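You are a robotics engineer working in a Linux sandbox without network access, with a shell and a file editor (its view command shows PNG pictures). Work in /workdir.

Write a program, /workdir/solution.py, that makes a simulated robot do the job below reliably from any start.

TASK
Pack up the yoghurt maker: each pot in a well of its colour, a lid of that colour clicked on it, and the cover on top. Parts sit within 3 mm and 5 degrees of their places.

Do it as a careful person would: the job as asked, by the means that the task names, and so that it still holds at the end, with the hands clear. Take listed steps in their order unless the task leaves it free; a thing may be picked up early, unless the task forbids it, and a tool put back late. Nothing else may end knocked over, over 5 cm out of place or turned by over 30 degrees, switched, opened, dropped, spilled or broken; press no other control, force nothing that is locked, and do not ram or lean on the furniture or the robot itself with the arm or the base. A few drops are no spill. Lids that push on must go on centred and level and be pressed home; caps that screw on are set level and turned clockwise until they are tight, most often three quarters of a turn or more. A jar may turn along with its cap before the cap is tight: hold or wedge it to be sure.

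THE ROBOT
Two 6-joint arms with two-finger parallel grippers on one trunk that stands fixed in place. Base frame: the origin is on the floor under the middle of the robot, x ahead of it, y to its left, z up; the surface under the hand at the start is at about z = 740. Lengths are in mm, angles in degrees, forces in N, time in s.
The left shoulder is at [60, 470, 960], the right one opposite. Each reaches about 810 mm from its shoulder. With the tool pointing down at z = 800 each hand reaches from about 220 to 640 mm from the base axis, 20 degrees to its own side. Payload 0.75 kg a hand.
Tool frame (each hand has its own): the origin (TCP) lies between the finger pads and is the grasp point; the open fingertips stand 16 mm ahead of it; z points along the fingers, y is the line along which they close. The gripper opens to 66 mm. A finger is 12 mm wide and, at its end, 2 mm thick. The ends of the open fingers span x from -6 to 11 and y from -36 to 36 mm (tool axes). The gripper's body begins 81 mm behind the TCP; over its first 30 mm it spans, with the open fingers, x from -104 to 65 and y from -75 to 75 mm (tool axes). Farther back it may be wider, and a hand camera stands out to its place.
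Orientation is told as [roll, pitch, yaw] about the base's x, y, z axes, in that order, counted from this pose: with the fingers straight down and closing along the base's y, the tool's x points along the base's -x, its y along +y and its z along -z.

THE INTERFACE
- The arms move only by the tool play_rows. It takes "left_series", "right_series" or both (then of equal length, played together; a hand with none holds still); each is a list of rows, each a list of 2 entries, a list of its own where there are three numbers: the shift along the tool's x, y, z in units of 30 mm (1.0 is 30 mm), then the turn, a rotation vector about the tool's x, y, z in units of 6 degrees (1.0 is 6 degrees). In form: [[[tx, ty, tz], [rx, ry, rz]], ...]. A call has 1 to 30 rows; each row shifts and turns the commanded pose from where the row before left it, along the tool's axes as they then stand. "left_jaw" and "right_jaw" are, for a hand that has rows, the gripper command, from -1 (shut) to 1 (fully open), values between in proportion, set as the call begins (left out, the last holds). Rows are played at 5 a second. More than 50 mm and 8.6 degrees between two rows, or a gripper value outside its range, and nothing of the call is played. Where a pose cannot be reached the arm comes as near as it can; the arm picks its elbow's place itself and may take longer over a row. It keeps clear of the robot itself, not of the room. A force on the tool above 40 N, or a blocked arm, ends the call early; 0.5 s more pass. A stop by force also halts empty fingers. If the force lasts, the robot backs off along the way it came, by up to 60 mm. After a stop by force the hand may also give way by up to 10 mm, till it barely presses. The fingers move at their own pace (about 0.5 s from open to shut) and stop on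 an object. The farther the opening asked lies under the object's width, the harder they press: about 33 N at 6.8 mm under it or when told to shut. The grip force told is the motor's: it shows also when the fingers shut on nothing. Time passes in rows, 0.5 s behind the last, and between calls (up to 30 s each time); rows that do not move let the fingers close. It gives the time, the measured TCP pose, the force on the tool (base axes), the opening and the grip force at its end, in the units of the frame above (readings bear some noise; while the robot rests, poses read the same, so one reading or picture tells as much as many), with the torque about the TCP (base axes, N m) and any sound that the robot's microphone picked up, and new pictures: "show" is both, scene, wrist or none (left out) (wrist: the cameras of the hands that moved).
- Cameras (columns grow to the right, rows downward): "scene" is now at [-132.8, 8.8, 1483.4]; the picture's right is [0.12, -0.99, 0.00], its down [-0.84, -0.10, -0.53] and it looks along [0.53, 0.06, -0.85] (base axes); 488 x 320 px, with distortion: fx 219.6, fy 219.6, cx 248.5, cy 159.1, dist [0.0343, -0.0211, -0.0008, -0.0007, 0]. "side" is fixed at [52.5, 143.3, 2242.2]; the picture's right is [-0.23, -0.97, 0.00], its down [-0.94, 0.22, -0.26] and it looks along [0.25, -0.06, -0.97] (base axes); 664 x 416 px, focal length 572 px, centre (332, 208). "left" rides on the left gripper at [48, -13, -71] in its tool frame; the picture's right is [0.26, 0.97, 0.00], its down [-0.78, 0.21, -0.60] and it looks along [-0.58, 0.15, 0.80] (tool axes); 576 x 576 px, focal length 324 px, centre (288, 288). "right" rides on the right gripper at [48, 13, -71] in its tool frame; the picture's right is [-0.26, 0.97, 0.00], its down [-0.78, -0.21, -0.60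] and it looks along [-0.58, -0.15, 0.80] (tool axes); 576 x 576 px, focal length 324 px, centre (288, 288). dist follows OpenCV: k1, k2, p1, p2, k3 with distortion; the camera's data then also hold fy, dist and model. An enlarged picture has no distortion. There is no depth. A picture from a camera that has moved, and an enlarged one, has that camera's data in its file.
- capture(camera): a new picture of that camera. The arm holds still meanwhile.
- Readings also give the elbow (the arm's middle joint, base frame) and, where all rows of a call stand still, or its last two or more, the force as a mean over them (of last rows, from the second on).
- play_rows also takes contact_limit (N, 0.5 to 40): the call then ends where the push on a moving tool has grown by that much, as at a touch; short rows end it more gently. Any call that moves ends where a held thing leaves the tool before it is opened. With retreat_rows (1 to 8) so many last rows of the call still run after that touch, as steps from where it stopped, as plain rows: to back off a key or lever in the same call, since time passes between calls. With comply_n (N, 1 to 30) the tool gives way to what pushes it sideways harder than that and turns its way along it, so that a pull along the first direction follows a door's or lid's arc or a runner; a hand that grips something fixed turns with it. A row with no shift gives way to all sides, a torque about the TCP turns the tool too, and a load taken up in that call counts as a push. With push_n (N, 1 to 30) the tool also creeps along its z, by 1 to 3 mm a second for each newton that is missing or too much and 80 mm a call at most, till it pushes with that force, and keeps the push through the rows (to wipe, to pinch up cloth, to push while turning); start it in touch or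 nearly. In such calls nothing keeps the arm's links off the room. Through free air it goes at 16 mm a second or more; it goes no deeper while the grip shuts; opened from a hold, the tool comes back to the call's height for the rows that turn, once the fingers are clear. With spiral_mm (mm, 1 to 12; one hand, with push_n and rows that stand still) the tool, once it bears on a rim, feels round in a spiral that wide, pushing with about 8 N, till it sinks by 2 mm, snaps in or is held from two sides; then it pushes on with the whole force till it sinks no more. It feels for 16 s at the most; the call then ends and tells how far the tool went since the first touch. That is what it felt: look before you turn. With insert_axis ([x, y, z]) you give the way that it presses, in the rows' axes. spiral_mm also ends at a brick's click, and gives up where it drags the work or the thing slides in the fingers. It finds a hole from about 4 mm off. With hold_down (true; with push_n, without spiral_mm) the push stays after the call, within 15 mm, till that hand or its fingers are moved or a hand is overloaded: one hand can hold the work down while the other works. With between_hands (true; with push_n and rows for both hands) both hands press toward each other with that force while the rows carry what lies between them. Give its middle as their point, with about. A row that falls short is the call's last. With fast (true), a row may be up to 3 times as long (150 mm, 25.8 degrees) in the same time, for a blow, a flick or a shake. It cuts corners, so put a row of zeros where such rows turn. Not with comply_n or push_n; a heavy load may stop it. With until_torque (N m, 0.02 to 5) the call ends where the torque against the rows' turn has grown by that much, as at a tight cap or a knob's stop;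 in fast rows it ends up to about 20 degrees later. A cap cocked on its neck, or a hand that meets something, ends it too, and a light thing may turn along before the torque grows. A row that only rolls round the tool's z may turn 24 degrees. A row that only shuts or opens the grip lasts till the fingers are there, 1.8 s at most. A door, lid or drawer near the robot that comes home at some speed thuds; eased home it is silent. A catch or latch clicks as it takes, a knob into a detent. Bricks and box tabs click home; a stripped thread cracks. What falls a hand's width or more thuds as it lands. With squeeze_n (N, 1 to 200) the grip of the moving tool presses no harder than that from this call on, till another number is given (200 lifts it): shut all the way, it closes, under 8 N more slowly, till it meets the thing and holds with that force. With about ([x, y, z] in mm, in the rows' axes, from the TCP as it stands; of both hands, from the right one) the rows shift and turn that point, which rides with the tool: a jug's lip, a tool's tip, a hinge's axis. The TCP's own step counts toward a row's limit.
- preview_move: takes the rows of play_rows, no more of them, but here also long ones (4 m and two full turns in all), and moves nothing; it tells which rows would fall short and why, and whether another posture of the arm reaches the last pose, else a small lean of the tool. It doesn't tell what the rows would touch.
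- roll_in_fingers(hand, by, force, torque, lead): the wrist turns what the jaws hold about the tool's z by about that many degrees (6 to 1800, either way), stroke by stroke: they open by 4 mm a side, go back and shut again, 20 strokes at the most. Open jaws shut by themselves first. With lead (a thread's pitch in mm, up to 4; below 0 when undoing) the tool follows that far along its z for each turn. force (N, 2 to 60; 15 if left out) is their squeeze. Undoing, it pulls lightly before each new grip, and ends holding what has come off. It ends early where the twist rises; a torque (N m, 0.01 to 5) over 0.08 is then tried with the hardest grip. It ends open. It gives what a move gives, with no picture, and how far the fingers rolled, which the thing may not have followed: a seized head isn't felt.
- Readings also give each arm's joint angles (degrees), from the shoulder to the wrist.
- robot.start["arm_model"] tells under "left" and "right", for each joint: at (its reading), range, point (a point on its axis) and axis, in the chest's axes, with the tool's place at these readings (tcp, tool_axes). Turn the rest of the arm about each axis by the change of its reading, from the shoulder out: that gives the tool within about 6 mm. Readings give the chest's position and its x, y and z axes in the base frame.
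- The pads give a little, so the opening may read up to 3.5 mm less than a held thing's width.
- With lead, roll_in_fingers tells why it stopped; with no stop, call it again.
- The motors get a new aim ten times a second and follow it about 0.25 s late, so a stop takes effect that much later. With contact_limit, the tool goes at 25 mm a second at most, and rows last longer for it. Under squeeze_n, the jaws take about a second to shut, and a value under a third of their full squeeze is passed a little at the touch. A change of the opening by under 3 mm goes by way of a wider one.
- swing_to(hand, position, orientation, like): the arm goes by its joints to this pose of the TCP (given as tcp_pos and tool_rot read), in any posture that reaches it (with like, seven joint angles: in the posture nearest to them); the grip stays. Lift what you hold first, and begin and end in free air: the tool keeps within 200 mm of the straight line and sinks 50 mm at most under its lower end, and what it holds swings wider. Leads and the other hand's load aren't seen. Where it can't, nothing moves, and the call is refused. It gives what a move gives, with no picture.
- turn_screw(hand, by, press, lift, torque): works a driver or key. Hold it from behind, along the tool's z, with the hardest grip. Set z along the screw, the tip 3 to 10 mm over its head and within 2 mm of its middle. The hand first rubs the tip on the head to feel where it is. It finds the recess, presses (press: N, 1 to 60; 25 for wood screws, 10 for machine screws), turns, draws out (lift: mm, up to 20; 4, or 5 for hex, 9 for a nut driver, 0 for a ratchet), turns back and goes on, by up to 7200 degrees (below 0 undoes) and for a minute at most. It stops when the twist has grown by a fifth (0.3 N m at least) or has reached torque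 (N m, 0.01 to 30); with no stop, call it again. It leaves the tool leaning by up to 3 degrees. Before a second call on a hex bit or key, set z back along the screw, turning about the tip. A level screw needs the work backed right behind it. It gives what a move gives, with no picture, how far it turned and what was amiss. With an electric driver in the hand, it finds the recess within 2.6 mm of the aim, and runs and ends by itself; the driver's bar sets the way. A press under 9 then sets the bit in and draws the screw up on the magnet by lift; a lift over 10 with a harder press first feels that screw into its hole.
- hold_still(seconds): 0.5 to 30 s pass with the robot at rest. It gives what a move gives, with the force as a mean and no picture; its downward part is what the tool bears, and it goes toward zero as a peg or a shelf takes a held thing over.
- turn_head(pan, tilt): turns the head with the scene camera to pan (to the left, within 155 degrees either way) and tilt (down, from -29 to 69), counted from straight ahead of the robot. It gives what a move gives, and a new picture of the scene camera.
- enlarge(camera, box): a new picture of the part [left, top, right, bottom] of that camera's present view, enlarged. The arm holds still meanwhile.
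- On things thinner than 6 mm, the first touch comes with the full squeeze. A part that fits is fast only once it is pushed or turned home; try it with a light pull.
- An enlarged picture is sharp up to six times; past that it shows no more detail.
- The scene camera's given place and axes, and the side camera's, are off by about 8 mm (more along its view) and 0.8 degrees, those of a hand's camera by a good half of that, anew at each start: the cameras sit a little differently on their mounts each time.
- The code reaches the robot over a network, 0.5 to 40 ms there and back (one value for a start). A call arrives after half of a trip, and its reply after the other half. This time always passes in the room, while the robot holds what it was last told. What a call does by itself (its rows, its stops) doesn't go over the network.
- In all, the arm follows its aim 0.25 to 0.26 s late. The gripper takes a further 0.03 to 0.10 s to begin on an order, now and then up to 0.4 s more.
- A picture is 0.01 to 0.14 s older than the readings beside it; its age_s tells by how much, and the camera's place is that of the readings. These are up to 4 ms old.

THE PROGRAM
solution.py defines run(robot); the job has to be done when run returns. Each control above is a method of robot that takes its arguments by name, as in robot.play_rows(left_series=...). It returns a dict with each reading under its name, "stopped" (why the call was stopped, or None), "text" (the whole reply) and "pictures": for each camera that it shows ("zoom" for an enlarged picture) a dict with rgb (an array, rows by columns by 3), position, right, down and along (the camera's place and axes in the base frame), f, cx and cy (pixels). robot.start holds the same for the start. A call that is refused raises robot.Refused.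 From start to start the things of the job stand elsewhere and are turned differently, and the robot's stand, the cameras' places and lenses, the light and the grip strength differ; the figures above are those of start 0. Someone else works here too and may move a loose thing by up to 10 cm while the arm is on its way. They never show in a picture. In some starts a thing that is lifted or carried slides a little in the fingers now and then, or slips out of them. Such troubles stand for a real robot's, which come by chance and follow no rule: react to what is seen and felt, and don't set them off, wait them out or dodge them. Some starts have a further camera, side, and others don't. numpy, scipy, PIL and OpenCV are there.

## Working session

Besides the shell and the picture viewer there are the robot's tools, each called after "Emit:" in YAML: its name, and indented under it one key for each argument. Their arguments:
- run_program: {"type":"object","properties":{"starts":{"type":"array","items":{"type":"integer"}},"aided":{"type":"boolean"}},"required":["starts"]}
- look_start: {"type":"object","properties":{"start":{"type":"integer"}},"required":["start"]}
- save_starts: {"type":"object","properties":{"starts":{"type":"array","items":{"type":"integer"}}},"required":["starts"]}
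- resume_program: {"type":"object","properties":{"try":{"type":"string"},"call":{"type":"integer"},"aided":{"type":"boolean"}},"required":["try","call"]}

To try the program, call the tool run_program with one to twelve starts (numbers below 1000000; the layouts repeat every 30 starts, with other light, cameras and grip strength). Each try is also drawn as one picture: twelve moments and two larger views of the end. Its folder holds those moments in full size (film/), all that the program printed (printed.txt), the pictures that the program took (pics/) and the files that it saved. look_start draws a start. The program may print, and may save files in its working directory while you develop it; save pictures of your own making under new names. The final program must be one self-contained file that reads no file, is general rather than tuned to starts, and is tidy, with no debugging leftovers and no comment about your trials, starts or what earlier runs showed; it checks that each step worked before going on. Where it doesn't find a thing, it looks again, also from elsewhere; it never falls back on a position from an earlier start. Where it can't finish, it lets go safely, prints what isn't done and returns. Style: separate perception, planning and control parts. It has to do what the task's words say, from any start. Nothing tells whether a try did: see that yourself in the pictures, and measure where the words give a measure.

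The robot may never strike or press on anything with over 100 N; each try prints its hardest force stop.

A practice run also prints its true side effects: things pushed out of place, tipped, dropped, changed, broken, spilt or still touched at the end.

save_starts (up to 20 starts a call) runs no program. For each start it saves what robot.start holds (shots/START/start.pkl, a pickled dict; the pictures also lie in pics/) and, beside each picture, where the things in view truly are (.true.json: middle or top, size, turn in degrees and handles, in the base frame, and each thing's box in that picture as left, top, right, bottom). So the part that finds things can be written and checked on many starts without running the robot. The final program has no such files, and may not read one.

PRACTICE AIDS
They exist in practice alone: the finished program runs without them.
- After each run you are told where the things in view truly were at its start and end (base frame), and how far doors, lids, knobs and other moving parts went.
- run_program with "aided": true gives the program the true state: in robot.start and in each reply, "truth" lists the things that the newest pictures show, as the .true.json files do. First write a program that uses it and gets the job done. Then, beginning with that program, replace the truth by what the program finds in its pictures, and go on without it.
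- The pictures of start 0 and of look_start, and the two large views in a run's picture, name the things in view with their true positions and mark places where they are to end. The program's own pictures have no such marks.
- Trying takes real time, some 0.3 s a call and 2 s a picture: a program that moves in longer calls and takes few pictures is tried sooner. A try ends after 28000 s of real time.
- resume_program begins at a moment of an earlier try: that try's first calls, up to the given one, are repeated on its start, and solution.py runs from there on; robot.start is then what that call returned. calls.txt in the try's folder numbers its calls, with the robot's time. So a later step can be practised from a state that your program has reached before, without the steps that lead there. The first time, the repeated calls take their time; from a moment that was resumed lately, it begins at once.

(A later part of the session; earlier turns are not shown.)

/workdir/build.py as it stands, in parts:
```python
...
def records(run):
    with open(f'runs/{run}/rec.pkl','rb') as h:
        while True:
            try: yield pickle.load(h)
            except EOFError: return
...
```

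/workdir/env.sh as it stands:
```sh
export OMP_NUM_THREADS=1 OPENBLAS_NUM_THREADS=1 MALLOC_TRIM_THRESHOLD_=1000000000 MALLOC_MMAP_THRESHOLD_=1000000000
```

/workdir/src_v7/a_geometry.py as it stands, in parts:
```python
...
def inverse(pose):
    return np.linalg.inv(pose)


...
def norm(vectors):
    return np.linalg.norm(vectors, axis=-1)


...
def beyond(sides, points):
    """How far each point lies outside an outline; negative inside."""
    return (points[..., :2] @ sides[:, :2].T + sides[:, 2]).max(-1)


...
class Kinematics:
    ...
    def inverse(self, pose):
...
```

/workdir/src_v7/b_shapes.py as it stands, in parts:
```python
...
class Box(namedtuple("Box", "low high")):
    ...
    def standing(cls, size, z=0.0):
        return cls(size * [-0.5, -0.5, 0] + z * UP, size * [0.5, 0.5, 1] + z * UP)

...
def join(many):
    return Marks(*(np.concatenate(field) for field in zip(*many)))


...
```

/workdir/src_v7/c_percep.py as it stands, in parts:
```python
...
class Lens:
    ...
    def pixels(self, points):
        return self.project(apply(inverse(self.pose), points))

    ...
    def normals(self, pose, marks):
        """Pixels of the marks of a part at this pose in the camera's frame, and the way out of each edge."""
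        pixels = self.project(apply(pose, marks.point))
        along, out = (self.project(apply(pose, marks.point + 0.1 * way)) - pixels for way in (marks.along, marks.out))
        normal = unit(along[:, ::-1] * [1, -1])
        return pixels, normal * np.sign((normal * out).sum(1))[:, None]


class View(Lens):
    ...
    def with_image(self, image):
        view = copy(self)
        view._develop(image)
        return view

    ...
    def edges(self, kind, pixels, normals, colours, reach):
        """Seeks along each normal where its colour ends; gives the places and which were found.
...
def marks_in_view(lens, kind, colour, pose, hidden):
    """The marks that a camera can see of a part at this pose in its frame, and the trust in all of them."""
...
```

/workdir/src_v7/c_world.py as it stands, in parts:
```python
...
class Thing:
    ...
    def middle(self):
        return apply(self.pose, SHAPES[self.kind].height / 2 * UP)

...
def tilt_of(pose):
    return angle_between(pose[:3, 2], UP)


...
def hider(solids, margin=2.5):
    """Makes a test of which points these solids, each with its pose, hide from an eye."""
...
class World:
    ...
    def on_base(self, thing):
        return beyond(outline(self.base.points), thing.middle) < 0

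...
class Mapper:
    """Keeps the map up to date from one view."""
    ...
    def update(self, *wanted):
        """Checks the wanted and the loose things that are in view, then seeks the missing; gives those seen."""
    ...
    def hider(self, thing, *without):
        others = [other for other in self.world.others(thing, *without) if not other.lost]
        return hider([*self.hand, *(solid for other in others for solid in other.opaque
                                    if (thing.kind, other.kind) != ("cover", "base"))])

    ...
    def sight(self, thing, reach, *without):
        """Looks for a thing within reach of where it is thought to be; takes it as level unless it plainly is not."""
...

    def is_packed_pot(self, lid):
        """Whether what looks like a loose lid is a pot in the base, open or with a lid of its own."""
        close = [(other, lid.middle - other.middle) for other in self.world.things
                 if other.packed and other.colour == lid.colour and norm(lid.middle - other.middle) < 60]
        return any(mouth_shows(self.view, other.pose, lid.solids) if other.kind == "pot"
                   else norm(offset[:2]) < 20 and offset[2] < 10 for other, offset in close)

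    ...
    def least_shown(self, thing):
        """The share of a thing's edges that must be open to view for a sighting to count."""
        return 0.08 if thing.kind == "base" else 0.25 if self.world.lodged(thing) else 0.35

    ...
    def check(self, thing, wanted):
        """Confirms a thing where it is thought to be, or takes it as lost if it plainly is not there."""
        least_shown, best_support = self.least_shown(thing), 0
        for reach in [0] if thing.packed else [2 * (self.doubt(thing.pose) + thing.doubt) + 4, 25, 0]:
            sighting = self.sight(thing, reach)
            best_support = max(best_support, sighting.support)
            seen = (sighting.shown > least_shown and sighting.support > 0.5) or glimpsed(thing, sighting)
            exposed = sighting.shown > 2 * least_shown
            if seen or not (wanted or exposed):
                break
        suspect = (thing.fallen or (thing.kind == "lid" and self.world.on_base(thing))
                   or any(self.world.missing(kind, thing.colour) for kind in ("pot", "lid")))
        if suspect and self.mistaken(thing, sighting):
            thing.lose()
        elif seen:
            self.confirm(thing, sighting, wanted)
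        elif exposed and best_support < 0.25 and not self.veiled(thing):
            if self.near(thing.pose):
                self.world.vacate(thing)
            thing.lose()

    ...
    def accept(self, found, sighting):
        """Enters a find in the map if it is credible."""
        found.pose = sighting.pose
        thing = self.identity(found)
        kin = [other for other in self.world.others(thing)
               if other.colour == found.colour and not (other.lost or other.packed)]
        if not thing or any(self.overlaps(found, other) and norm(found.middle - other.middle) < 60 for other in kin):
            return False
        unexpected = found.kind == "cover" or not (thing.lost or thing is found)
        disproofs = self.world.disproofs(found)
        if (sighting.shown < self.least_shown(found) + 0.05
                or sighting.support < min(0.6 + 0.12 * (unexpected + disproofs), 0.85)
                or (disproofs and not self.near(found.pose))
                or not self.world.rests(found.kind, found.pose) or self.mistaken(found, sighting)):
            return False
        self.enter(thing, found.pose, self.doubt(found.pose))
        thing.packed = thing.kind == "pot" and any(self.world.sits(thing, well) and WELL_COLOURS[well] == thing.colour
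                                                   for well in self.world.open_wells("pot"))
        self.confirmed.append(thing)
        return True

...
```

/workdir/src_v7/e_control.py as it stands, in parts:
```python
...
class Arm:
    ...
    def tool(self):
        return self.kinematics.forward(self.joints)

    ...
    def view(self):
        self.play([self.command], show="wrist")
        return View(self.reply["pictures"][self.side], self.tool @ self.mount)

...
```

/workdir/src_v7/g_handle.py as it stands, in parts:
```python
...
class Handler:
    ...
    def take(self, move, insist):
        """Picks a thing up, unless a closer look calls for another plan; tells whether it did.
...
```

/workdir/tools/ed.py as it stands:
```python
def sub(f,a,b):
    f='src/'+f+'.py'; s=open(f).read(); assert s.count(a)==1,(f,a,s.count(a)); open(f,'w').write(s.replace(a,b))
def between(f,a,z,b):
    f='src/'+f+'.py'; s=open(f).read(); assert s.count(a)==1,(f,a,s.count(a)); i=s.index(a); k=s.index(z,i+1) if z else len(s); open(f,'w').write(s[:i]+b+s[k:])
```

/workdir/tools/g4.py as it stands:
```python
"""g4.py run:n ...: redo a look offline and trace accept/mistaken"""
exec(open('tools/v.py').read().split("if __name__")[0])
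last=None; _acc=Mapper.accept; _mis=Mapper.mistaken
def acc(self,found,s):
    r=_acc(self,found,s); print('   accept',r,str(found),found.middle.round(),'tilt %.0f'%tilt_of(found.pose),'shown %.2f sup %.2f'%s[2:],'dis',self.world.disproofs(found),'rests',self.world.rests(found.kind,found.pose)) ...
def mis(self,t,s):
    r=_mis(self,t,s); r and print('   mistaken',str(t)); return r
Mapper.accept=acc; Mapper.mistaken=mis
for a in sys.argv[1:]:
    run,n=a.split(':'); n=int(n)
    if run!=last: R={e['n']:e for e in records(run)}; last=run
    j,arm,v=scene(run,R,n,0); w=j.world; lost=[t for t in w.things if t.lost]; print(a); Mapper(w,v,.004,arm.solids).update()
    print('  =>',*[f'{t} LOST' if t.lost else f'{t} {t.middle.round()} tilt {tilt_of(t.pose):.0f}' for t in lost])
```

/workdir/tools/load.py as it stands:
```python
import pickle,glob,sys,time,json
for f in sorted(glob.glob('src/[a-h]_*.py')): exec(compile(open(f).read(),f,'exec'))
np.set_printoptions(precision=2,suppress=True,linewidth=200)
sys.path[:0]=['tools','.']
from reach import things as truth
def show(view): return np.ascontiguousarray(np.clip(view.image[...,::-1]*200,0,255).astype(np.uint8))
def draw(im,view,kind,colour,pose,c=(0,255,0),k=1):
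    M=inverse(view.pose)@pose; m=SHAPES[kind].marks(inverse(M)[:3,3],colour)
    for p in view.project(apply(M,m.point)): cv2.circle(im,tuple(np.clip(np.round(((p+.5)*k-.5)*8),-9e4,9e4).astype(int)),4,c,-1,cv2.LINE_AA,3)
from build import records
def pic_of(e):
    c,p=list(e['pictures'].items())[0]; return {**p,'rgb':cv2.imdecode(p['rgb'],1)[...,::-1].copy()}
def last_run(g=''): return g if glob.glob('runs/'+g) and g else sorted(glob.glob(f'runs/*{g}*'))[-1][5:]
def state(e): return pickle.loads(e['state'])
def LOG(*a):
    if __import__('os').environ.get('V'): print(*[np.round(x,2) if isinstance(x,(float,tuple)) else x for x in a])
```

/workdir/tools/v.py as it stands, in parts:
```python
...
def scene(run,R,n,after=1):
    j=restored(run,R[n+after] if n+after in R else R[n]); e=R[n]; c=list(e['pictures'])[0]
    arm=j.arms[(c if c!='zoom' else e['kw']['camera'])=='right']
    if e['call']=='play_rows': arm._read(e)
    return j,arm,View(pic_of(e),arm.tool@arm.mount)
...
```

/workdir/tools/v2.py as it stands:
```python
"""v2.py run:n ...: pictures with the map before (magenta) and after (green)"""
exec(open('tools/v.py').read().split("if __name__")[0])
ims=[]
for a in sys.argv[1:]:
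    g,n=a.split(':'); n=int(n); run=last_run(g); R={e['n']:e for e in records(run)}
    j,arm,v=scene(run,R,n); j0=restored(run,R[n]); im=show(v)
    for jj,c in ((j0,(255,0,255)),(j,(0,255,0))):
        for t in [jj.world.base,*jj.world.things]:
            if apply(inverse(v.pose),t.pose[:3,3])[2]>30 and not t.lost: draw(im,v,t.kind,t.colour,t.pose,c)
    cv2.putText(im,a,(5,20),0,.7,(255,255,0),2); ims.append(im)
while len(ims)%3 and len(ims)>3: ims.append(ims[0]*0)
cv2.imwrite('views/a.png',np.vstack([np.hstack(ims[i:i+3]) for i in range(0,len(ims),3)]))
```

View /workdir/views/a.png

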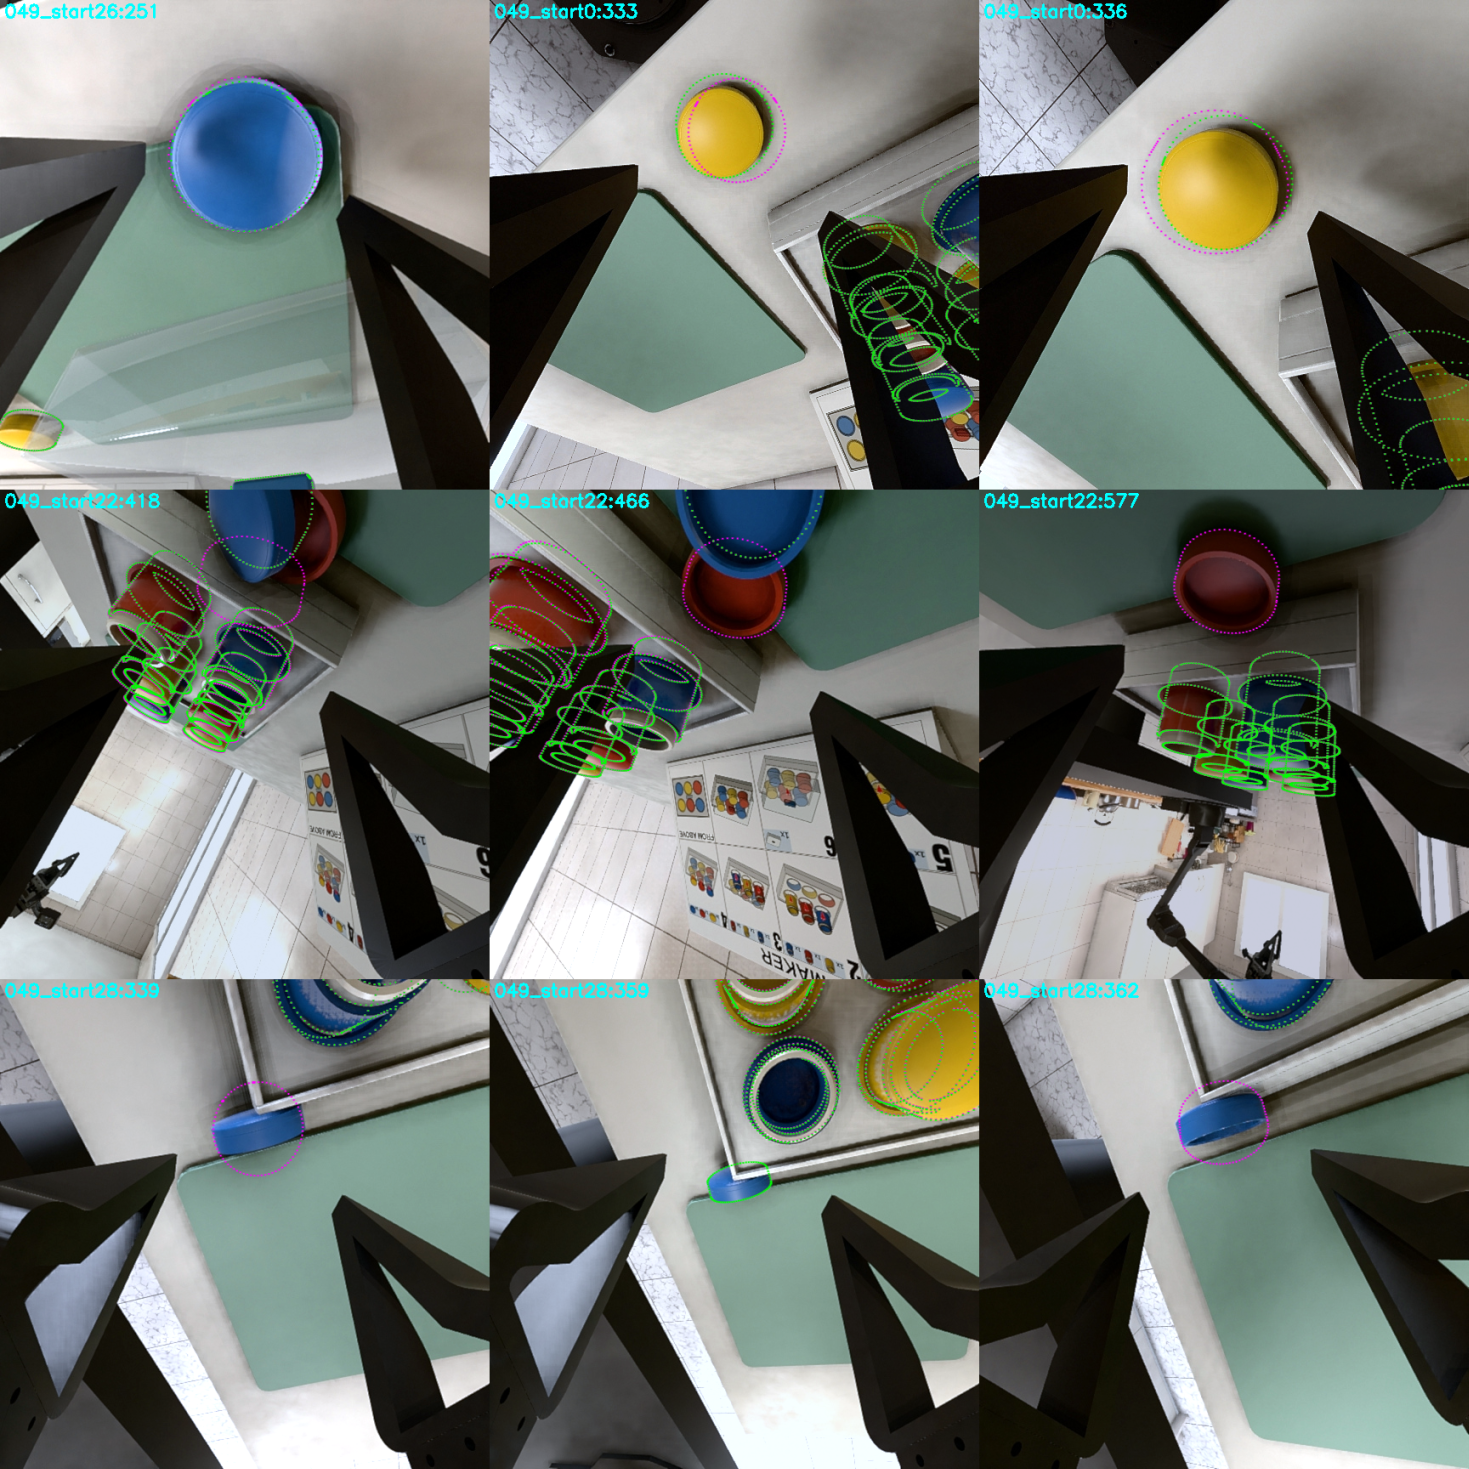

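```bash
cd /workdir && . ./env.sh; ./L 049_start0 200 | grep "yellow lid \[" | awk '$1<333' | tail -4; ./L 049_start22 200 | grep "red lid" | awk '$1>335 && $1<417' | tail; timeout 250 python tools/v2.py 049_start22:555 049_start22:559 049_start22:582 049_start22:586 047_start3:304 049_start25:366; python -c "
import cv2;i=cv2.imread('views/a.png');cv2.imwrite('views/a.png',cv2.resize(i,None,fx=.85,fy=.85,interpolation=cv2.INTER_AREA))"; timeout 100 python tools/g4.py 049_start22:{555,559,582,586} | grep -v False\ ; cat tools/reg0.py; sed -n 1,60p tools/v.py | cut -c1-200
```

```text
225   look 0.1s 5 blue pot [-0.9 -0.4 -0.7] yellow lid [ 2.  12.6 21.1]
416 MOVE left red lid None ([375.13 454.87 776.5 ] 90.00) 13.41 66.00 -122.50
049_start22:555
   accept True red lid [743.  13. 753.] tilt 15 shown 0.48 sup 0.80 dis 0 rests False
  => red lid [743.  13. 753.] tilt 15
049_start22:559
   accept True red lid [778. 156. 757.] tilt 20 shown 0.44 sup 0.68 dis 0 rests False
  => red lid [778. 156. 757.] tilt 20
049_start22:582
   accept True red lid [494. 339. 760.] tilt 180 shown 0.56 sup 0.87 dis 0 rests False
  => red lid [494. 339. 760.] tilt 180
049_start22:586
   accept True red lid [781. -30. 752.] tilt 9 shown 0.45 sup 0.74 dis 0 rests False
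  => red lid [781. -30. 752.] tilt 9
"""reg0.py [glob]: redoes the first overhead mapping of these runs with the present code"""
exec(open('tools/v.py').read().split("if __name__")[0])
import glob,os
for run in sorted(os.path.basename(p) for g in (sys.argv[1:] or ['025*','031*']) for p in glob.glob('runs/'+g)):
    R=[]
    for e in records(run):
        R.append(e); s=state(e) if 'state' in e else None
        if s and s['things']: break
    pics=[pic_of(e) for e in R if e['call']=='enlarge' and e['kw']['camera']=='scene']
    j=restored(run,R[-1]); old=list(j.world.things); w=j.world; w.things=[]; w.table=World().table
    view=overhead(pics,told_pose(pics[0])@j.watcher.scene_mount); t0=time.process_time()
    Mapper(w,view,SCENE_DOUBT).update()
    d=[min([norm(t.pose[:3,3]-o.pose[:3,3]) for o in old if (o.kind,o.colour)==(t.kind,t.colour)] or [-1]) for t in w.things]
    print(run,len(old),len(w.things),'%.1f'%max(d),'%.0fs'%(time.process_time()-t0),flush=True)
"""v.py glob n1 n2 ...: pictures of these calls with the map (state after) drawn in"""
exec(open('tools/load.py').read())
def restored(run,e):
    s=state(e); st=pickle.load(open(f"shots/{int(run.split('start')[1].split('_')[0])%30}/start.pkl",'rb'))
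    class R: start=st
    j=Job(R); ns={}; L=LOG; exec(open('src/z_dev.py').read(),globals()); globals()['LOG']=L; restore(j,e['state']); return j
def scene(run,R,n,after=1):
    j=restored(run,R[n+after] if n+after in R else R[n]); e=R[n]; c=list(e['pictures'])[0]
    arm=j.arms[(c if c!='zoom' else e['kw']['camera'])=='right']
    if e['call']=='play_rows': arm._read(e)
    return j,arm,View(pic_of(e),arm.tool@arm.mount)
if __name__=='__main__' and sys.argv[0].endswith('v.py'):
    run=last_run(sys.argv[1]); R={e['n']:e for e in records(run)}; ims=[]
    for n in map(int,sys.argv[2:]):
        j,arm,v=scene(run,R,n); im=show(v)
        for t in [j.world.base,*j.world.things]:
            if apply(inverse(v.pose),t.pose[:3,3])[2]>30: draw(im,v,t.kind,t.colour,t.pose,(0,0,255) if t.lost else (0,255,0))
        cv2.putText(im,str(n),(5,20),0,.7,(255,255,0),2); ims.append(im)
    while len(ims)%3 and len(ims)>3: ims.append(ims[0]*0)
    cv2.imwrite('views/a.png',np.vstack([np.hstack(ims[i:i+3]) for i in range(0,len(ims),3)]))
```

View /workdir/views/a.png

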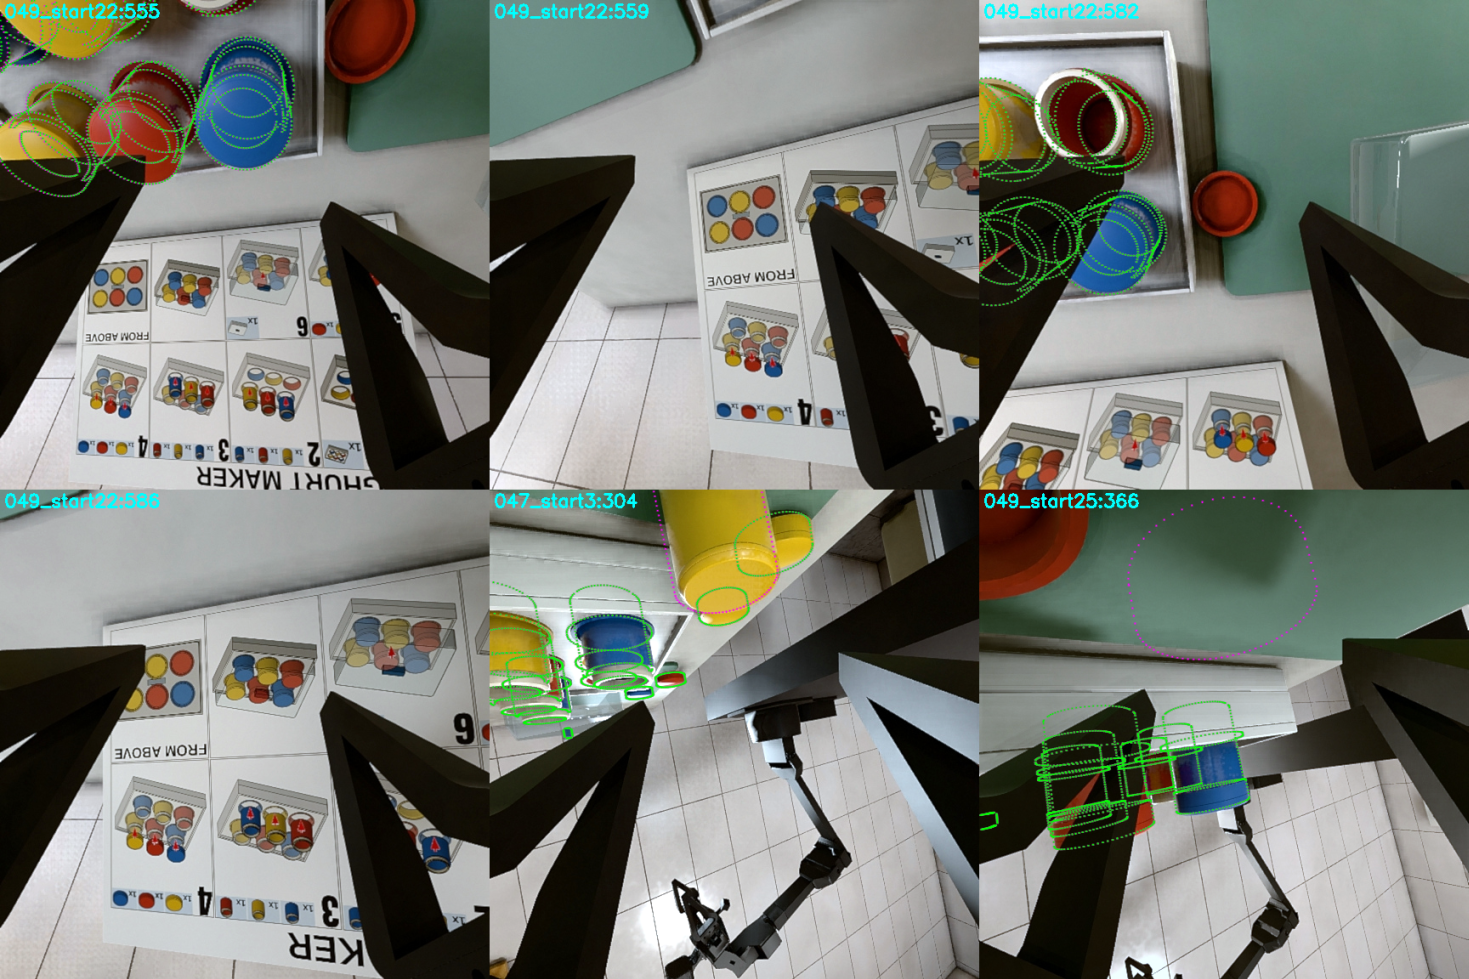

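```bash
cd /workdir && . ./env.sh; python - <<'EOF'
exec(open('tools/ed.py').read())
sub('c_world','''    def is_packed_pot(self, lid):''','''    def reconsidered(self, thing, sighting):
        """Betters a poor sighting of a loose part if it can: the part may be in deep shade, or lower than thought."""
        if sighting.merit > 0.75 or thing.packed or thing.kind not in ("pot", "lid"):
            return sighting
        brighter = Mapper(self.world, self.view.with_image(2.5 * self.view.image), self.doubt_per_mm, self.hand)
        seconds = [brighter.sight(thing, 12)] if sighting.shown < 0.6 else []
        if not thing.fallen:
            seconds.append(self.sight(self.standing(*thing.sort, self.view.pixels(thing.middle)), 12, thing))
        return next((second for second in seconds if second.merit > max(sighting.merit + 0.15, 0.7)), sighting)

    def is_packed_pot(self, lid):''')
sub('c_world','''            sighting = self.sight(thing, reach)
            best_support''','''            sighting = self.sight(thing, reach)
            if wanted:
                sighting = self.reconsidered(thing, sighting)
            best_support''')
sub('c_world','''        if (sighting.shown < self.least_shown(found) + 0.05
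''','''        outlying = beyond(self.world.table, found.middle) > 0 or (disproofs and not self.world.on_base(found))
        if (sighting.shown < (0.7 if outlying else self.least_shown(found) + 0.05)
''')
EOF
cat > tools/g5.py <<'EOF'
"""g5.py run:n ...: redo the check of the thing that the look was for"""
exec(open('tools/v.py').read().split("if __name__")[0])
last=None; _re=Mapper.reconsidered
def re_(self,t,s):
    r=_re(self,t,s); print('    shown %.2f sup %.2f'%s[2:], '-> %.2f %.2f'%r[2:] if r is not s else ''); return r
Mapper.reconsidered=re_
for a in sys.argv[1:]:
    run,n=a.split(':'); n=int(n)
    if run!=last: R={e['n']:e for e in records(run)}; last=run; LG=open(f'runs/{run}/log.txt').read().splitlines()
    name=' '.join([l for l in LG if ' MOVE ' in l and int(l.split()[0])<n][-1].split()[3:5])
    j,arm,v=scene(run,R,n,0); w=j.world; t=min((t for t in w.things if str(t)==name and not t.packed),key=lambda t:norm(t.middle-arm.tool[:3,3])); print(a,name,t.middle.round())
    seen=Mapper(w,v,.004,arm.solids).update(t); print('  =>',t in seen,t.lost,t.middle.round(1),'tilt %.0f'%tilt_of(t.pose))
EOF
timeout 200 python tools/g5.py 049_start0:{333,336} 049_start22:{466,577} 049_start26:{251,281} 046_start22:304 046_start10:229 049_start28:{339,362}; timeout 100 python tools/g4.py 049_start22:{555,559,582,586} 049_start28:{337,345,347,357,359,381} | grep -v "False .* sup 0.[0-5]"
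```

```text
049_start0:333 yellow lid [307.  61. 767.]
    shown 1.00 sup 0.57 
  => True False [301.2  55.8 766.3] tilt 14
049_start0:336 yellow lid [301.  56. 766.]
    shown 1.00 sup 0.65 
  => True False [304.   56.4 756. ] tilt 17
049_start22:466 red lid [495. 339. 761.]
    shown 0.13 sup 0.00 -> 0.67 0.91
  => True False [492.8 339.3 757.7] tilt 180
049_start22:577 red lid [495. 339. 759.]
    shown 0.15 sup 1.00 -> 0.55 0.98
  => True False [494.2 338.5 757.6] tilt 180
049_start26:251 blue lid [321. 518. 757.]
    shown 1.00 sup 0.77 
  => True False [322.7 517.8 753.9] tilt 3
049_start26:281 blue lid [321. 518. 757.]
    shown 0.98 sup 0.94 
  => True False [321.5 518.4 755.4] tilt 5
046_start22:304 red pot [646. 180. 763.]
    shown 0.98 sup 0.45 
    shown 0.98 sup 0.45 
    shown 0.97 sup 0.41 
  => False False [645.6 179.6 763.2] tilt 88
046_start10:229 yellow pot [615.  77. 782.]
    shown 0.91 sup 0.48 
    shown 0.94 sup 0.37 
    shown 0.93 sup 0.31 
  => False False [614.7  77.2 782.2] tilt 70
049_start28:339 blue lid [329.  -3. 761.]
    shown 0.71 sup 0.28 
    shown 0.75 sup 0.28 
    shown 0.76 sup 0.27 
  => False False [328.7  -3.4 760.7] tilt 0
049_start28:362 blue lid [328.  -4. 765.]
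    shown 0.71 sup 0.27 
    shown 0.71 sup 0.52 
  => True False [326.3   3.3 762.7] tilt 83
049_start22:555
   accept False red lid [816. -62. 752.] tilt 0 shown 0.36 sup 0.97 dis 0 rests True
   accept False red lid [743.  13. 753.] tilt 15 shown 0.48 sup 0.80 dis 0 rests True
   accept False red lid [499. 342. 751.] tilt 10 shown 0.17 sup 1.00 dis 0 rests True
  => red lid LOST
049_start22:559
   accept False red lid [778. 156. 757.] tilt 20 shown 0.44 sup 0.68 dis 0 rests True
  => red lid LOST
049_start22:582
   accept True red lid [494. 339. 760.] tilt 180 shown 0.56 sup 0.87 dis 0 rests False
  => red lid [494. 339. 760.] tilt 180
049_start22:586
   accept False red lid [781. -30. 752.] tilt 9 shown 0.45 sup 0.74 dis 0 rests True
   accept False red lid [789. -36. 746.] tilt 11 shown 0.45 sup 0.82 dis 0 rests True
   accept False red lid [787. -35. 743.] tilt 10 shown 0.46 sup 0.77 dis 0 rests True
  => red lid LOST
049_start28:337
   accept False blue lid [375.  63. 816.] tilt 7 shown 0.58 sup 1.00 dis 0 rests False
   accept True blue lid [329.  -3. 761.] tilt 0 shown 0.42 sup 0.63 dis 0 rests False
  => blue lid [329.  -3. 761.] tilt 0
049_start28:345
  => blue lid LOST
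049_start28:347
  => blue lid LOST
049_start28:357
  => blue lid LOST
049_start28:359
   accept True blue lid [328.  -4. 765.] tilt 52 shown 0.70 sup 0.98 dis 0 rests False
  => blue lid [328.  -4. 765.] tilt 52
049_start28:381
   accept True blue lid [328.  -4. 763.] tilt 52 shown 0.70 sup 0.97 dis 0 rests False
  => blue lid [328.  -4. 763.] tilt 52
```

```bash
cd /workdir && . ./env.sh; cat > /tmp/x.py <<'EOF'
exec(open('tools/v.py').read().split("if __name__")[0])
run='049_start0'; R={e['n']:e for e in records(run)}; ims=[]
for n in (225,333,336):
    j,arm,v=scene(run,R,n,0); w=j.world; t=min(w.things,key=lambda t:norm(t.middle-[305,55,750])); m=Mapper(w,v,.004,arm.solids); print(n,t.middle,t.doubt)
    col=[]
    for g in (t,m.standing(*t.sort,v.pixels(t.middle))):
        s=m.sight(g,12,t); mid=Thing(*t.sort,s.pose,0).middle; print('  ',g.middle,mid,tilt_of(s.pose),s[2:])
        c=np.clip(v.pixels(mid).astype(int)-90,0,396); im=cv2.resize(show(v)[c[1]:c[1]+180,c[0]:c[0]+180],None,fx=2.5,fy=2.5,interpolation=cv2.INTER_CUBIC)
        pose=inverse(v.pose)@s.pose; marks,_=marks_in_view(v,*t.sort,pose,m.hider(t)); px,no=v.normals(pose,marks); e,f=v.edges(t.kind,px,no,marks.colour,3)
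        for p,q,ok in zip(px,e,f): cv2.circle(im,tuple(((p-c+.5)*2.5).astype(int)),2,(0,255,0) if ok and norm(p-q)<1 else (255,255,0) if ok else (255,0,0),-1)
        col.append(im)
    ims.append(np.vstack(col))
cv2.imwrite('views/a.png',np.hstack(ims))
EOF
timeout 100 python /tmp/x.py
```

```text
225 [304.88  48.41 746.19] 1.8780758524383274
   [304.88  48.41 746.19] [306.81  61.13 767.29] 0.02223593961437424 (np.float64(0.36904761904761907), np.float64(0.8064516129032258))
   [304.08  52.87 751.25] [306.74  59.1  764.01] 6.056287093207218 (np.float64(0.36904761904761907), np.float64(0.8387096774193549))
333 [306.83  60.97 767.33] 1.784758068017795
   [306.83  60.97 767.33] [303.04  54.24 762.37] 10.626699628390307 (np.float64(1.0), np.float64(0.5476190476190477))
   [309.84  59.11 751.25] [304.7   50.62 751.38] 5.074130903698813 (np.float64(1.0), np.float64(0.5476190476190477))
336 [301.21  55.77 766.35] 0.7528560148228203
   [301.21  55.77 766.35] [304.05  56.42 756.03] 16.82961336932426 (np.float64(1.0), np.float64(0.6428571428571429))
   [302.86  51.33 751.25] [305.62  52.63 751.2 ] 6.760852398399657 (np.float64(1.0), np.float64(0.6785714285714286))
```

View /workdir/views/a.png

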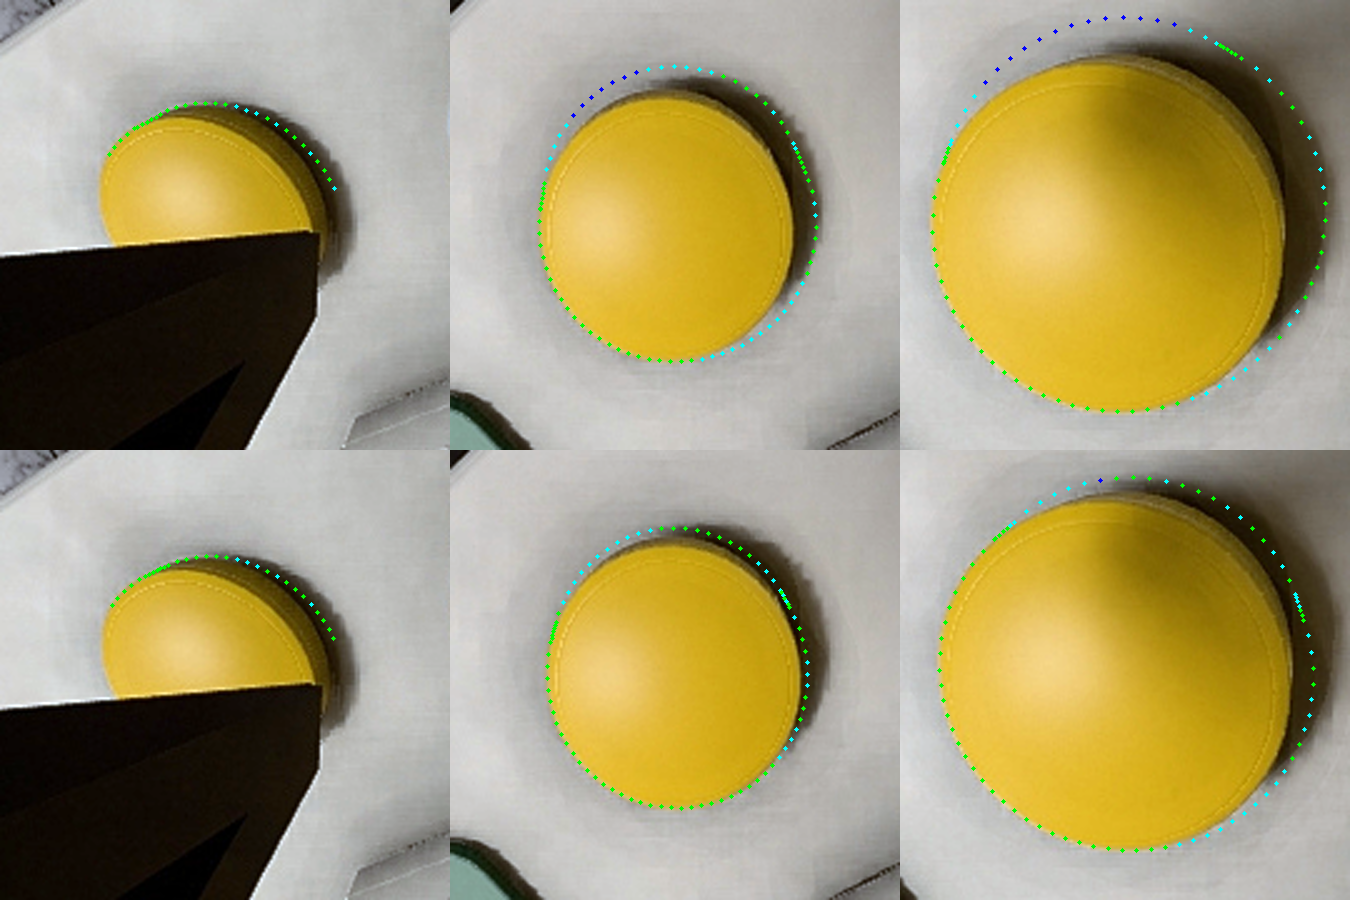

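```bash
cd /workdir && . ./env.sh; cat > /tmp/x.py <<'EOF'
exec(open('tools/v.py').read().split("if __name__")[0])
run='049_start0'; R={e['n']:e for e in records(run)}; ims=[]
for n in (225,333,336):
    j,arm,v=scene(run,R,n,0); w=j.world; t=min(w.things,key=lambda t:norm(t.middle-[305,55,750])); print(n,t.middle,t.doubt)
    for name,img in (('+.25',v.image+.25),('max.3',np.maximum(v.image,.3)),('max.4',np.maximum(v.image,.4))):
      m=Mapper(w,v.with_image(img),.004,arm.solids)
      for g in (t,m.standing(*t.sort,v.pixels(t.middle))):
        s=m.sight(g,12,t); mid=Thing(*t.sort,s.pose,0).middle; print('  ',name,mid,'%.1f %.2f %.2f'%(tilt_of(s.pose),*s[2:]))
EOF
timeout 100 python /tmp/x.py; grep -h "Setback" runs/0{32,33,34,35,40,41,45,48}_*/printed.txt | sed 's/row [0-9]*/row/; s/red\|blue\|yellow\|left\|right//g' | cut -c1-90 | sort | uniq -c | sort -rn
```

```text
225 [304.88  48.41 746.19] 1.8780758524383274
   +.25 [306.4   48.17 745.84] 0.0 0.37 0.97
   +.25 [306.43  48.45 746.45] 0.0 0.37 0.94
   max.3 [306.6   40.08 740.59] 10.4 0.31 1.00
   max.3 [306.64  42.71 745.86] 9.7 0.30 0.96
   max.4 [306.63  39.45 739.94] 10.3 0.31 1.00
   max.4 [306.63  41.28 743.56] 9.4 0.31 0.96
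333 [306.83  60.97 767.33] 1.784758068017795
   +.25 [302.02  53.76 760.5 ] 0.0 1.00 0.39
   +.25 [306.    48.68 745.87] 0.0 1.00 0.87
   max.3 [301.01  55.94 766.96] 14.3 1.00 0.60
   max.3 [306.06  48.46 745.37] 5.1 1.00 0.89
   max.4 [300.9   56.09 767.77] 14.9 1.00 0.58
   max.4 [305.89  48.65 746.64] 0.0 1.00 0.79
336 [301.21  55.77 766.35] 0.7528560148228203
   +.25 [304.41  57.55 758.42] 14.6 1.00 0.51
   +.25 [306.02  49.07 746.31] 0.0 1.00 0.90
   max.3 [304.99  58.4  760.9 ] 12.1 1.00 0.50
   max.3 [305.99  49.06 746.5 ] 0.0 1.00 0.87
   max.4 [303.91  57.8  758.55] 16.6 1.00 0.48
   max.4 [305.92  49.07 746.7 ] 0.0 1.00 0.77
     14 Setback: no pot is in sight and in reach.
     11 Setback: the  arm was stopped: stopped in row ( hand): the held thing  the tool; the comma
      4 Setback: the  pot is not where it was.
      4 Setback: the  lid is not where it was.
      3 Setback: the  lid does not sit in its place.
      3 Setback: the  hand has come down on something.
      1 Setback: the base is not where it was.
      1 Setback: the  wrist would have to swing round.
      1 Setback: the  pot does not go into its place.
      1 Setback: the  hand is held up.
```

```bash
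cd /workdir && . ./env.sh; python - <<'EOF'
exec(open('tools/ed.py').read())
between('c_world','''    def reconsidered(self''','''    def is_packed_pot(''','''    def reconsidered(self, thing, sighting):
        """Tries to better a poor sighting of a loose part: deep shade may dim it, or its shadow pass for its colour."""
        if sighting.merit > 0.75 or thing.packed or thing.kind not in ("pot", "lid"):
            return sighting
        view, on_table = self.view, self.standing(*thing.sort, self.view.pixels(thing.middle))
        tries = [(2.5 * view.image, thing)] if sighting.shown < 0.6 else []
        tries += [] if thing.fallen else [(view.image + 0.25, on_table)]
        for image, guess in tries:
            second = Mapper(self.world, view.with_image(image), self.doubt_per_mm, self.hand).sight(guess, 12, thing)
            if second.merit > max(sighting.merit + 0.15, 0.7):
                return second
        return sighting

''')
EOF
cat > tools/g6.py <<'EOF'
"""g6.py runs: how often reconsidered() changes a look of take()"""
exec(open('tools/v.py').read().split("if __name__")[0])
_re=Mapper.reconsidered; C=[0,0,0]
def re_(self,t,s):
    r=_re(self,t,s); C[0]+=1; C[1]+=s.merit<=.75
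    if r is not s: C[2]+=1; print(run,n,t,'was',t.middle.round(),'first',Thing(*t.sort,s.pose,0).middle.round(),'%.0f %.2f %.2f'%(tilt_of(s.pose),*s[2:]),'second',Thing(*t.sort,r.pose,0).middle.round(),'%.0f %.2f %.2f'%(tilt_of(r.pose),*r[2:]),flush=True)
    return r
Mapper.reconsidered=re_
for run in sys.argv[1:]:
    R={e['n']:e for e in records(run)}; name=None
    for l in open(f'runs/{run}/log.txt').read().splitlines():
        p=l.split()
        if p[1]=='MOVE': name=' '.join(p[3:5])
        elif p[1] in('gap','SETBACK'): name=None
        elif p[1]=='look' and name and 'cover' not in name:
            n=int(p[0]); j,arm,v=scene(run,R,n,0); w=j.world; t=min((t for t in w.things if str(t)==name and not t.packed),key=lambda t:norm(t.middle-arm.tool[:3,3])); Mapper(w,v,.004,arm.solids).check(t,True)
print(C)
EOF
(timeout 280 python tools/g6.py 049_start{0,1,2,22,23} 046_start{8,10,22} > /tmp/a.txt 2>&1 & timeout 280 python tools/g6.py 049_start{25,26,27,28,29} 046_start{15,18,21} > /tmp/b.txt 2>&1; wait); cat /tmp/a.txt /tmp/b.txt
```

```text
049_start0 333 yellow lid was [307.  61. 767.] first [301.  56. 766.] 14 1.00 0.57 second [306.  49. 746.] 0 1.00 0.87
049_start0 336 yellow lid was [301.  56. 766.] first [304.  56. 756.] 17 1.00 0.65 second [306.  49. 746.] 0 1.00 0.90
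049_start0 367 yellow lid was [292.  38. 757.] first [285.  37. 756.] 8 1.00 0.62 second [286.  32. 746.] 0 1.00 0.98
049_start0 370 yellow lid was [285.  37. 757.] first [285.  40. 757.] 10 1.00 0.58 second [286.  33. 747.] 0 1.00 0.99
049_start0 381 yellow lid was [265.  28. 753.] first [263.  29. 755.] 13 0.90 0.67 second [265.  25. 746.] 0 1.00 0.95
049_start0 384 yellow lid was [263.  29. 757.] first [261.  32. 755.] 21 0.89 0.77 second [265.  25. 747.] 0 1.00 1.00
049_start0 386 yellow lid was [261.  32. 755.] first [261.  30. 758.] 18 1.00 0.58 second [266.  25. 746.] 0 1.00 0.99
049_start0 389 yellow lid was [261.  31. 758.] first [261.  29. 755.] 11 1.00 0.57 second [265.  26. 747.] 0 1.00 0.99
049_start0 412 blue lid was [314. 561. 752.] first [315. 561. 751.] 5 0.93 0.63 second [313. 561. 753.] 9 1.00 0.92
049_start1 148 yellow pot was [ 612. -133.  779.] first [ 599. -129.  789.] 4 0.99 0.63 second [ 598. -125.  782.] 10 0.99 0.83
049_start1 151 yellow pot was [ 598. -131.  787.] first [ 596. -129.  789.] 0 0.99 0.49 second [ 598. -125.  782.] 10 0.99 0.78
049_start22 466 red lid was [495. 339. 761.] first [494. 339. 761.] 170 0.13 0.00 second [493. 339. 758.] 180 0.67 0.91
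049_start22 577 red lid was [495. 339. 759.] first [494. 338. 758.] 176 0.15 1.00 second [494. 338. 758.] 180 0.55 0.98
[383, np.int64(86), 13]
[343, np.int64(38), 0]
```

```bash
cd /workdir && . ./env.sh; grep -h "MOVE" runs/049_*/log.txt runs/046_*/log.txt | grep -v " 66.00 " | cut -c1-150; echo; ./L 049_start0 200 | awk '$1>=352 && $1<=420' | cut -c1-150;  timeout 100 python tools/v2.py 049_start0:{359,365,367}
```

```text
405 MOVE left blue lid None ([350. 320. 748.] 0.00) 1.55 61.50 -20.00
407 MOVE left blue lid None ([350. 320. 748.] 0.00) 1.07 61.50 -0.00
430 MOVE left blue lid None ([350. 420. 748.] 0.00) 0.56 61.50 -0.00
453 MOVE left blue lid None ([350. 320. 748.] 0.00) 0.06 61.50 -0.00
476 MOVE left blue lid None ([350. 420. 748.] 0.00) 0.56 61.50 -0.00
496 MOVE left blue lid None ([350. 320. 748.] 0.00) 0.06 61.50 -0.00
520 MOVE left blue lid None ([350. 420. 748.] 0.00) 0.56 61.50 -0.00
544 MOVE left blue lid None ([350. 320. 748.] 0.00) 0.06 61.50 -0.00
564 MOVE left blue lid None ([350. 420. 748.] 0.00) 0.56 61.50 -0.00
584 MOVE left blue lid None ([350. 320. 748.] 0.00) 0.06 61.50 -0.00
604 MOVE left blue lid None ([350. 420. 748.] 0.00) 0.56 61.50 -0.00
625 MOVE left blue lid None ([350. 320. 748.] 0.00) 0.25 61.50 -0.00
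492 MOVE left blue lid None ([430.  -20.  762.5] 180.00) 16.82 61.50 -173.00
414 MOVE left red lid None ([350.  270.  762.5] 180.00) 11.64 61.50 -165.00

352 DROPPED yellow lid [457.06 201.74 854.61]
354 SETBACK staged drop
359   look 4.1s 4 yellow lid [ 7.9  4.3 25. ] tilt 57
359 MOVE left yellow lid 4 False 3.73 66.00 20.00
361   look 0.3s 1 UNSEEN yellow lid
361 SETBACK the yellow lid is not where it was
365   look 3.4s 5 yellow lid [  1.6  -3.7 -18.8] tilt 63 yellow lid [-13.5 -19.6   0.9]
365 MOVE left yellow lid 4 False 1.74 66.00 7.00
367   look 0.1s 1 yellow lid [-5.9 -1.3  0.1] tilt 8
370   look 0.0s 1 yellow lid [ 0.5  3.4 -0.4] tilt 10
373   gap 0.00 [ 1.82 -2.4   4.51] [283.96  39.63 749.3 ] 10.43
373 SETBACK the fingers missed the yellow lid
377 MOVE left yellow lid 4 False 1.78 66.00 7.00
379   look 0.1s 1 yellow lid [-20.9 -11.6  -3.3] tilt 10
379 MOVE left yellow lid 4 False 1.80 66.00 -0.00
381   look 0.0s 1 yellow lid [-1.2  1.4  3.3] tilt 15
384   look 0.0s 1 yellow lid [-2.8  4.  -1.5] tilt 21
384 MOVE left yellow lid 4 False 2.26 66.00 -0.00
386   look 0.1s 2 yellow lid [ 0.4 -1.6  2.8] tilt 18
389   look 0.0s 1 yellow lid [-0.8 -2.3 -1.7] tilt 11
392   gap 55.70 [ 0.3  -0.84 -1.4 ] [259.8   27.96 748.85] 10.84
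394   in hand [ 7.36 -7.3   0.    5.92  1.06 -7.95] (0.82 0.96) 55.70
394   look 0.2s 2 base [ 0.5 -2.3  0.1]
396   in hand [ 0.04 -0.3  -0.    0.07 -0.07 -0.2 ] (0.83 0.93) 55.70
396   look 0.2s 2 base [ 0.  -0.1 -0. ]
397   settled 0 [ 0.04 -0.1   1.41]
398   enter [ 2.47 -0.7   3.76]
400   pressed 14 [ 0.28  0.74 -0.75] True
405   look 0.2s 3 yellow lid [ 0.5 -0.2  0.3]
405   left [  0.    -0.   158.45  -0.17  -0.03  -0.  ] True
405 MOVE left blue lid None ([350. 320. 748.] 0.00) 1.55 61.50 -20.00
407   look 0.1s 2 blue lid [ 3.8 11.  -6.3]
407 MOVE left blue lid None ([350. 320. 748.] 0.00) 1.07 61.50 -0.00
409   look 0.0s 1 blue lid [-0.4  1.1  0.3] tilt 9
412   look 0.0s 1 blue lid [ 1.9 -0.3 -0.5] tilt 5
418   gap 55.70 [-0.45 -0.5  -0.45] [315.44 560.04 744.03] 4.64
420   in hand [-4.17 -4.29 -0.36 -0.86 -0.37  1.5 ] (0.80 0.96) 55.70
420   look 0.1s 1
```

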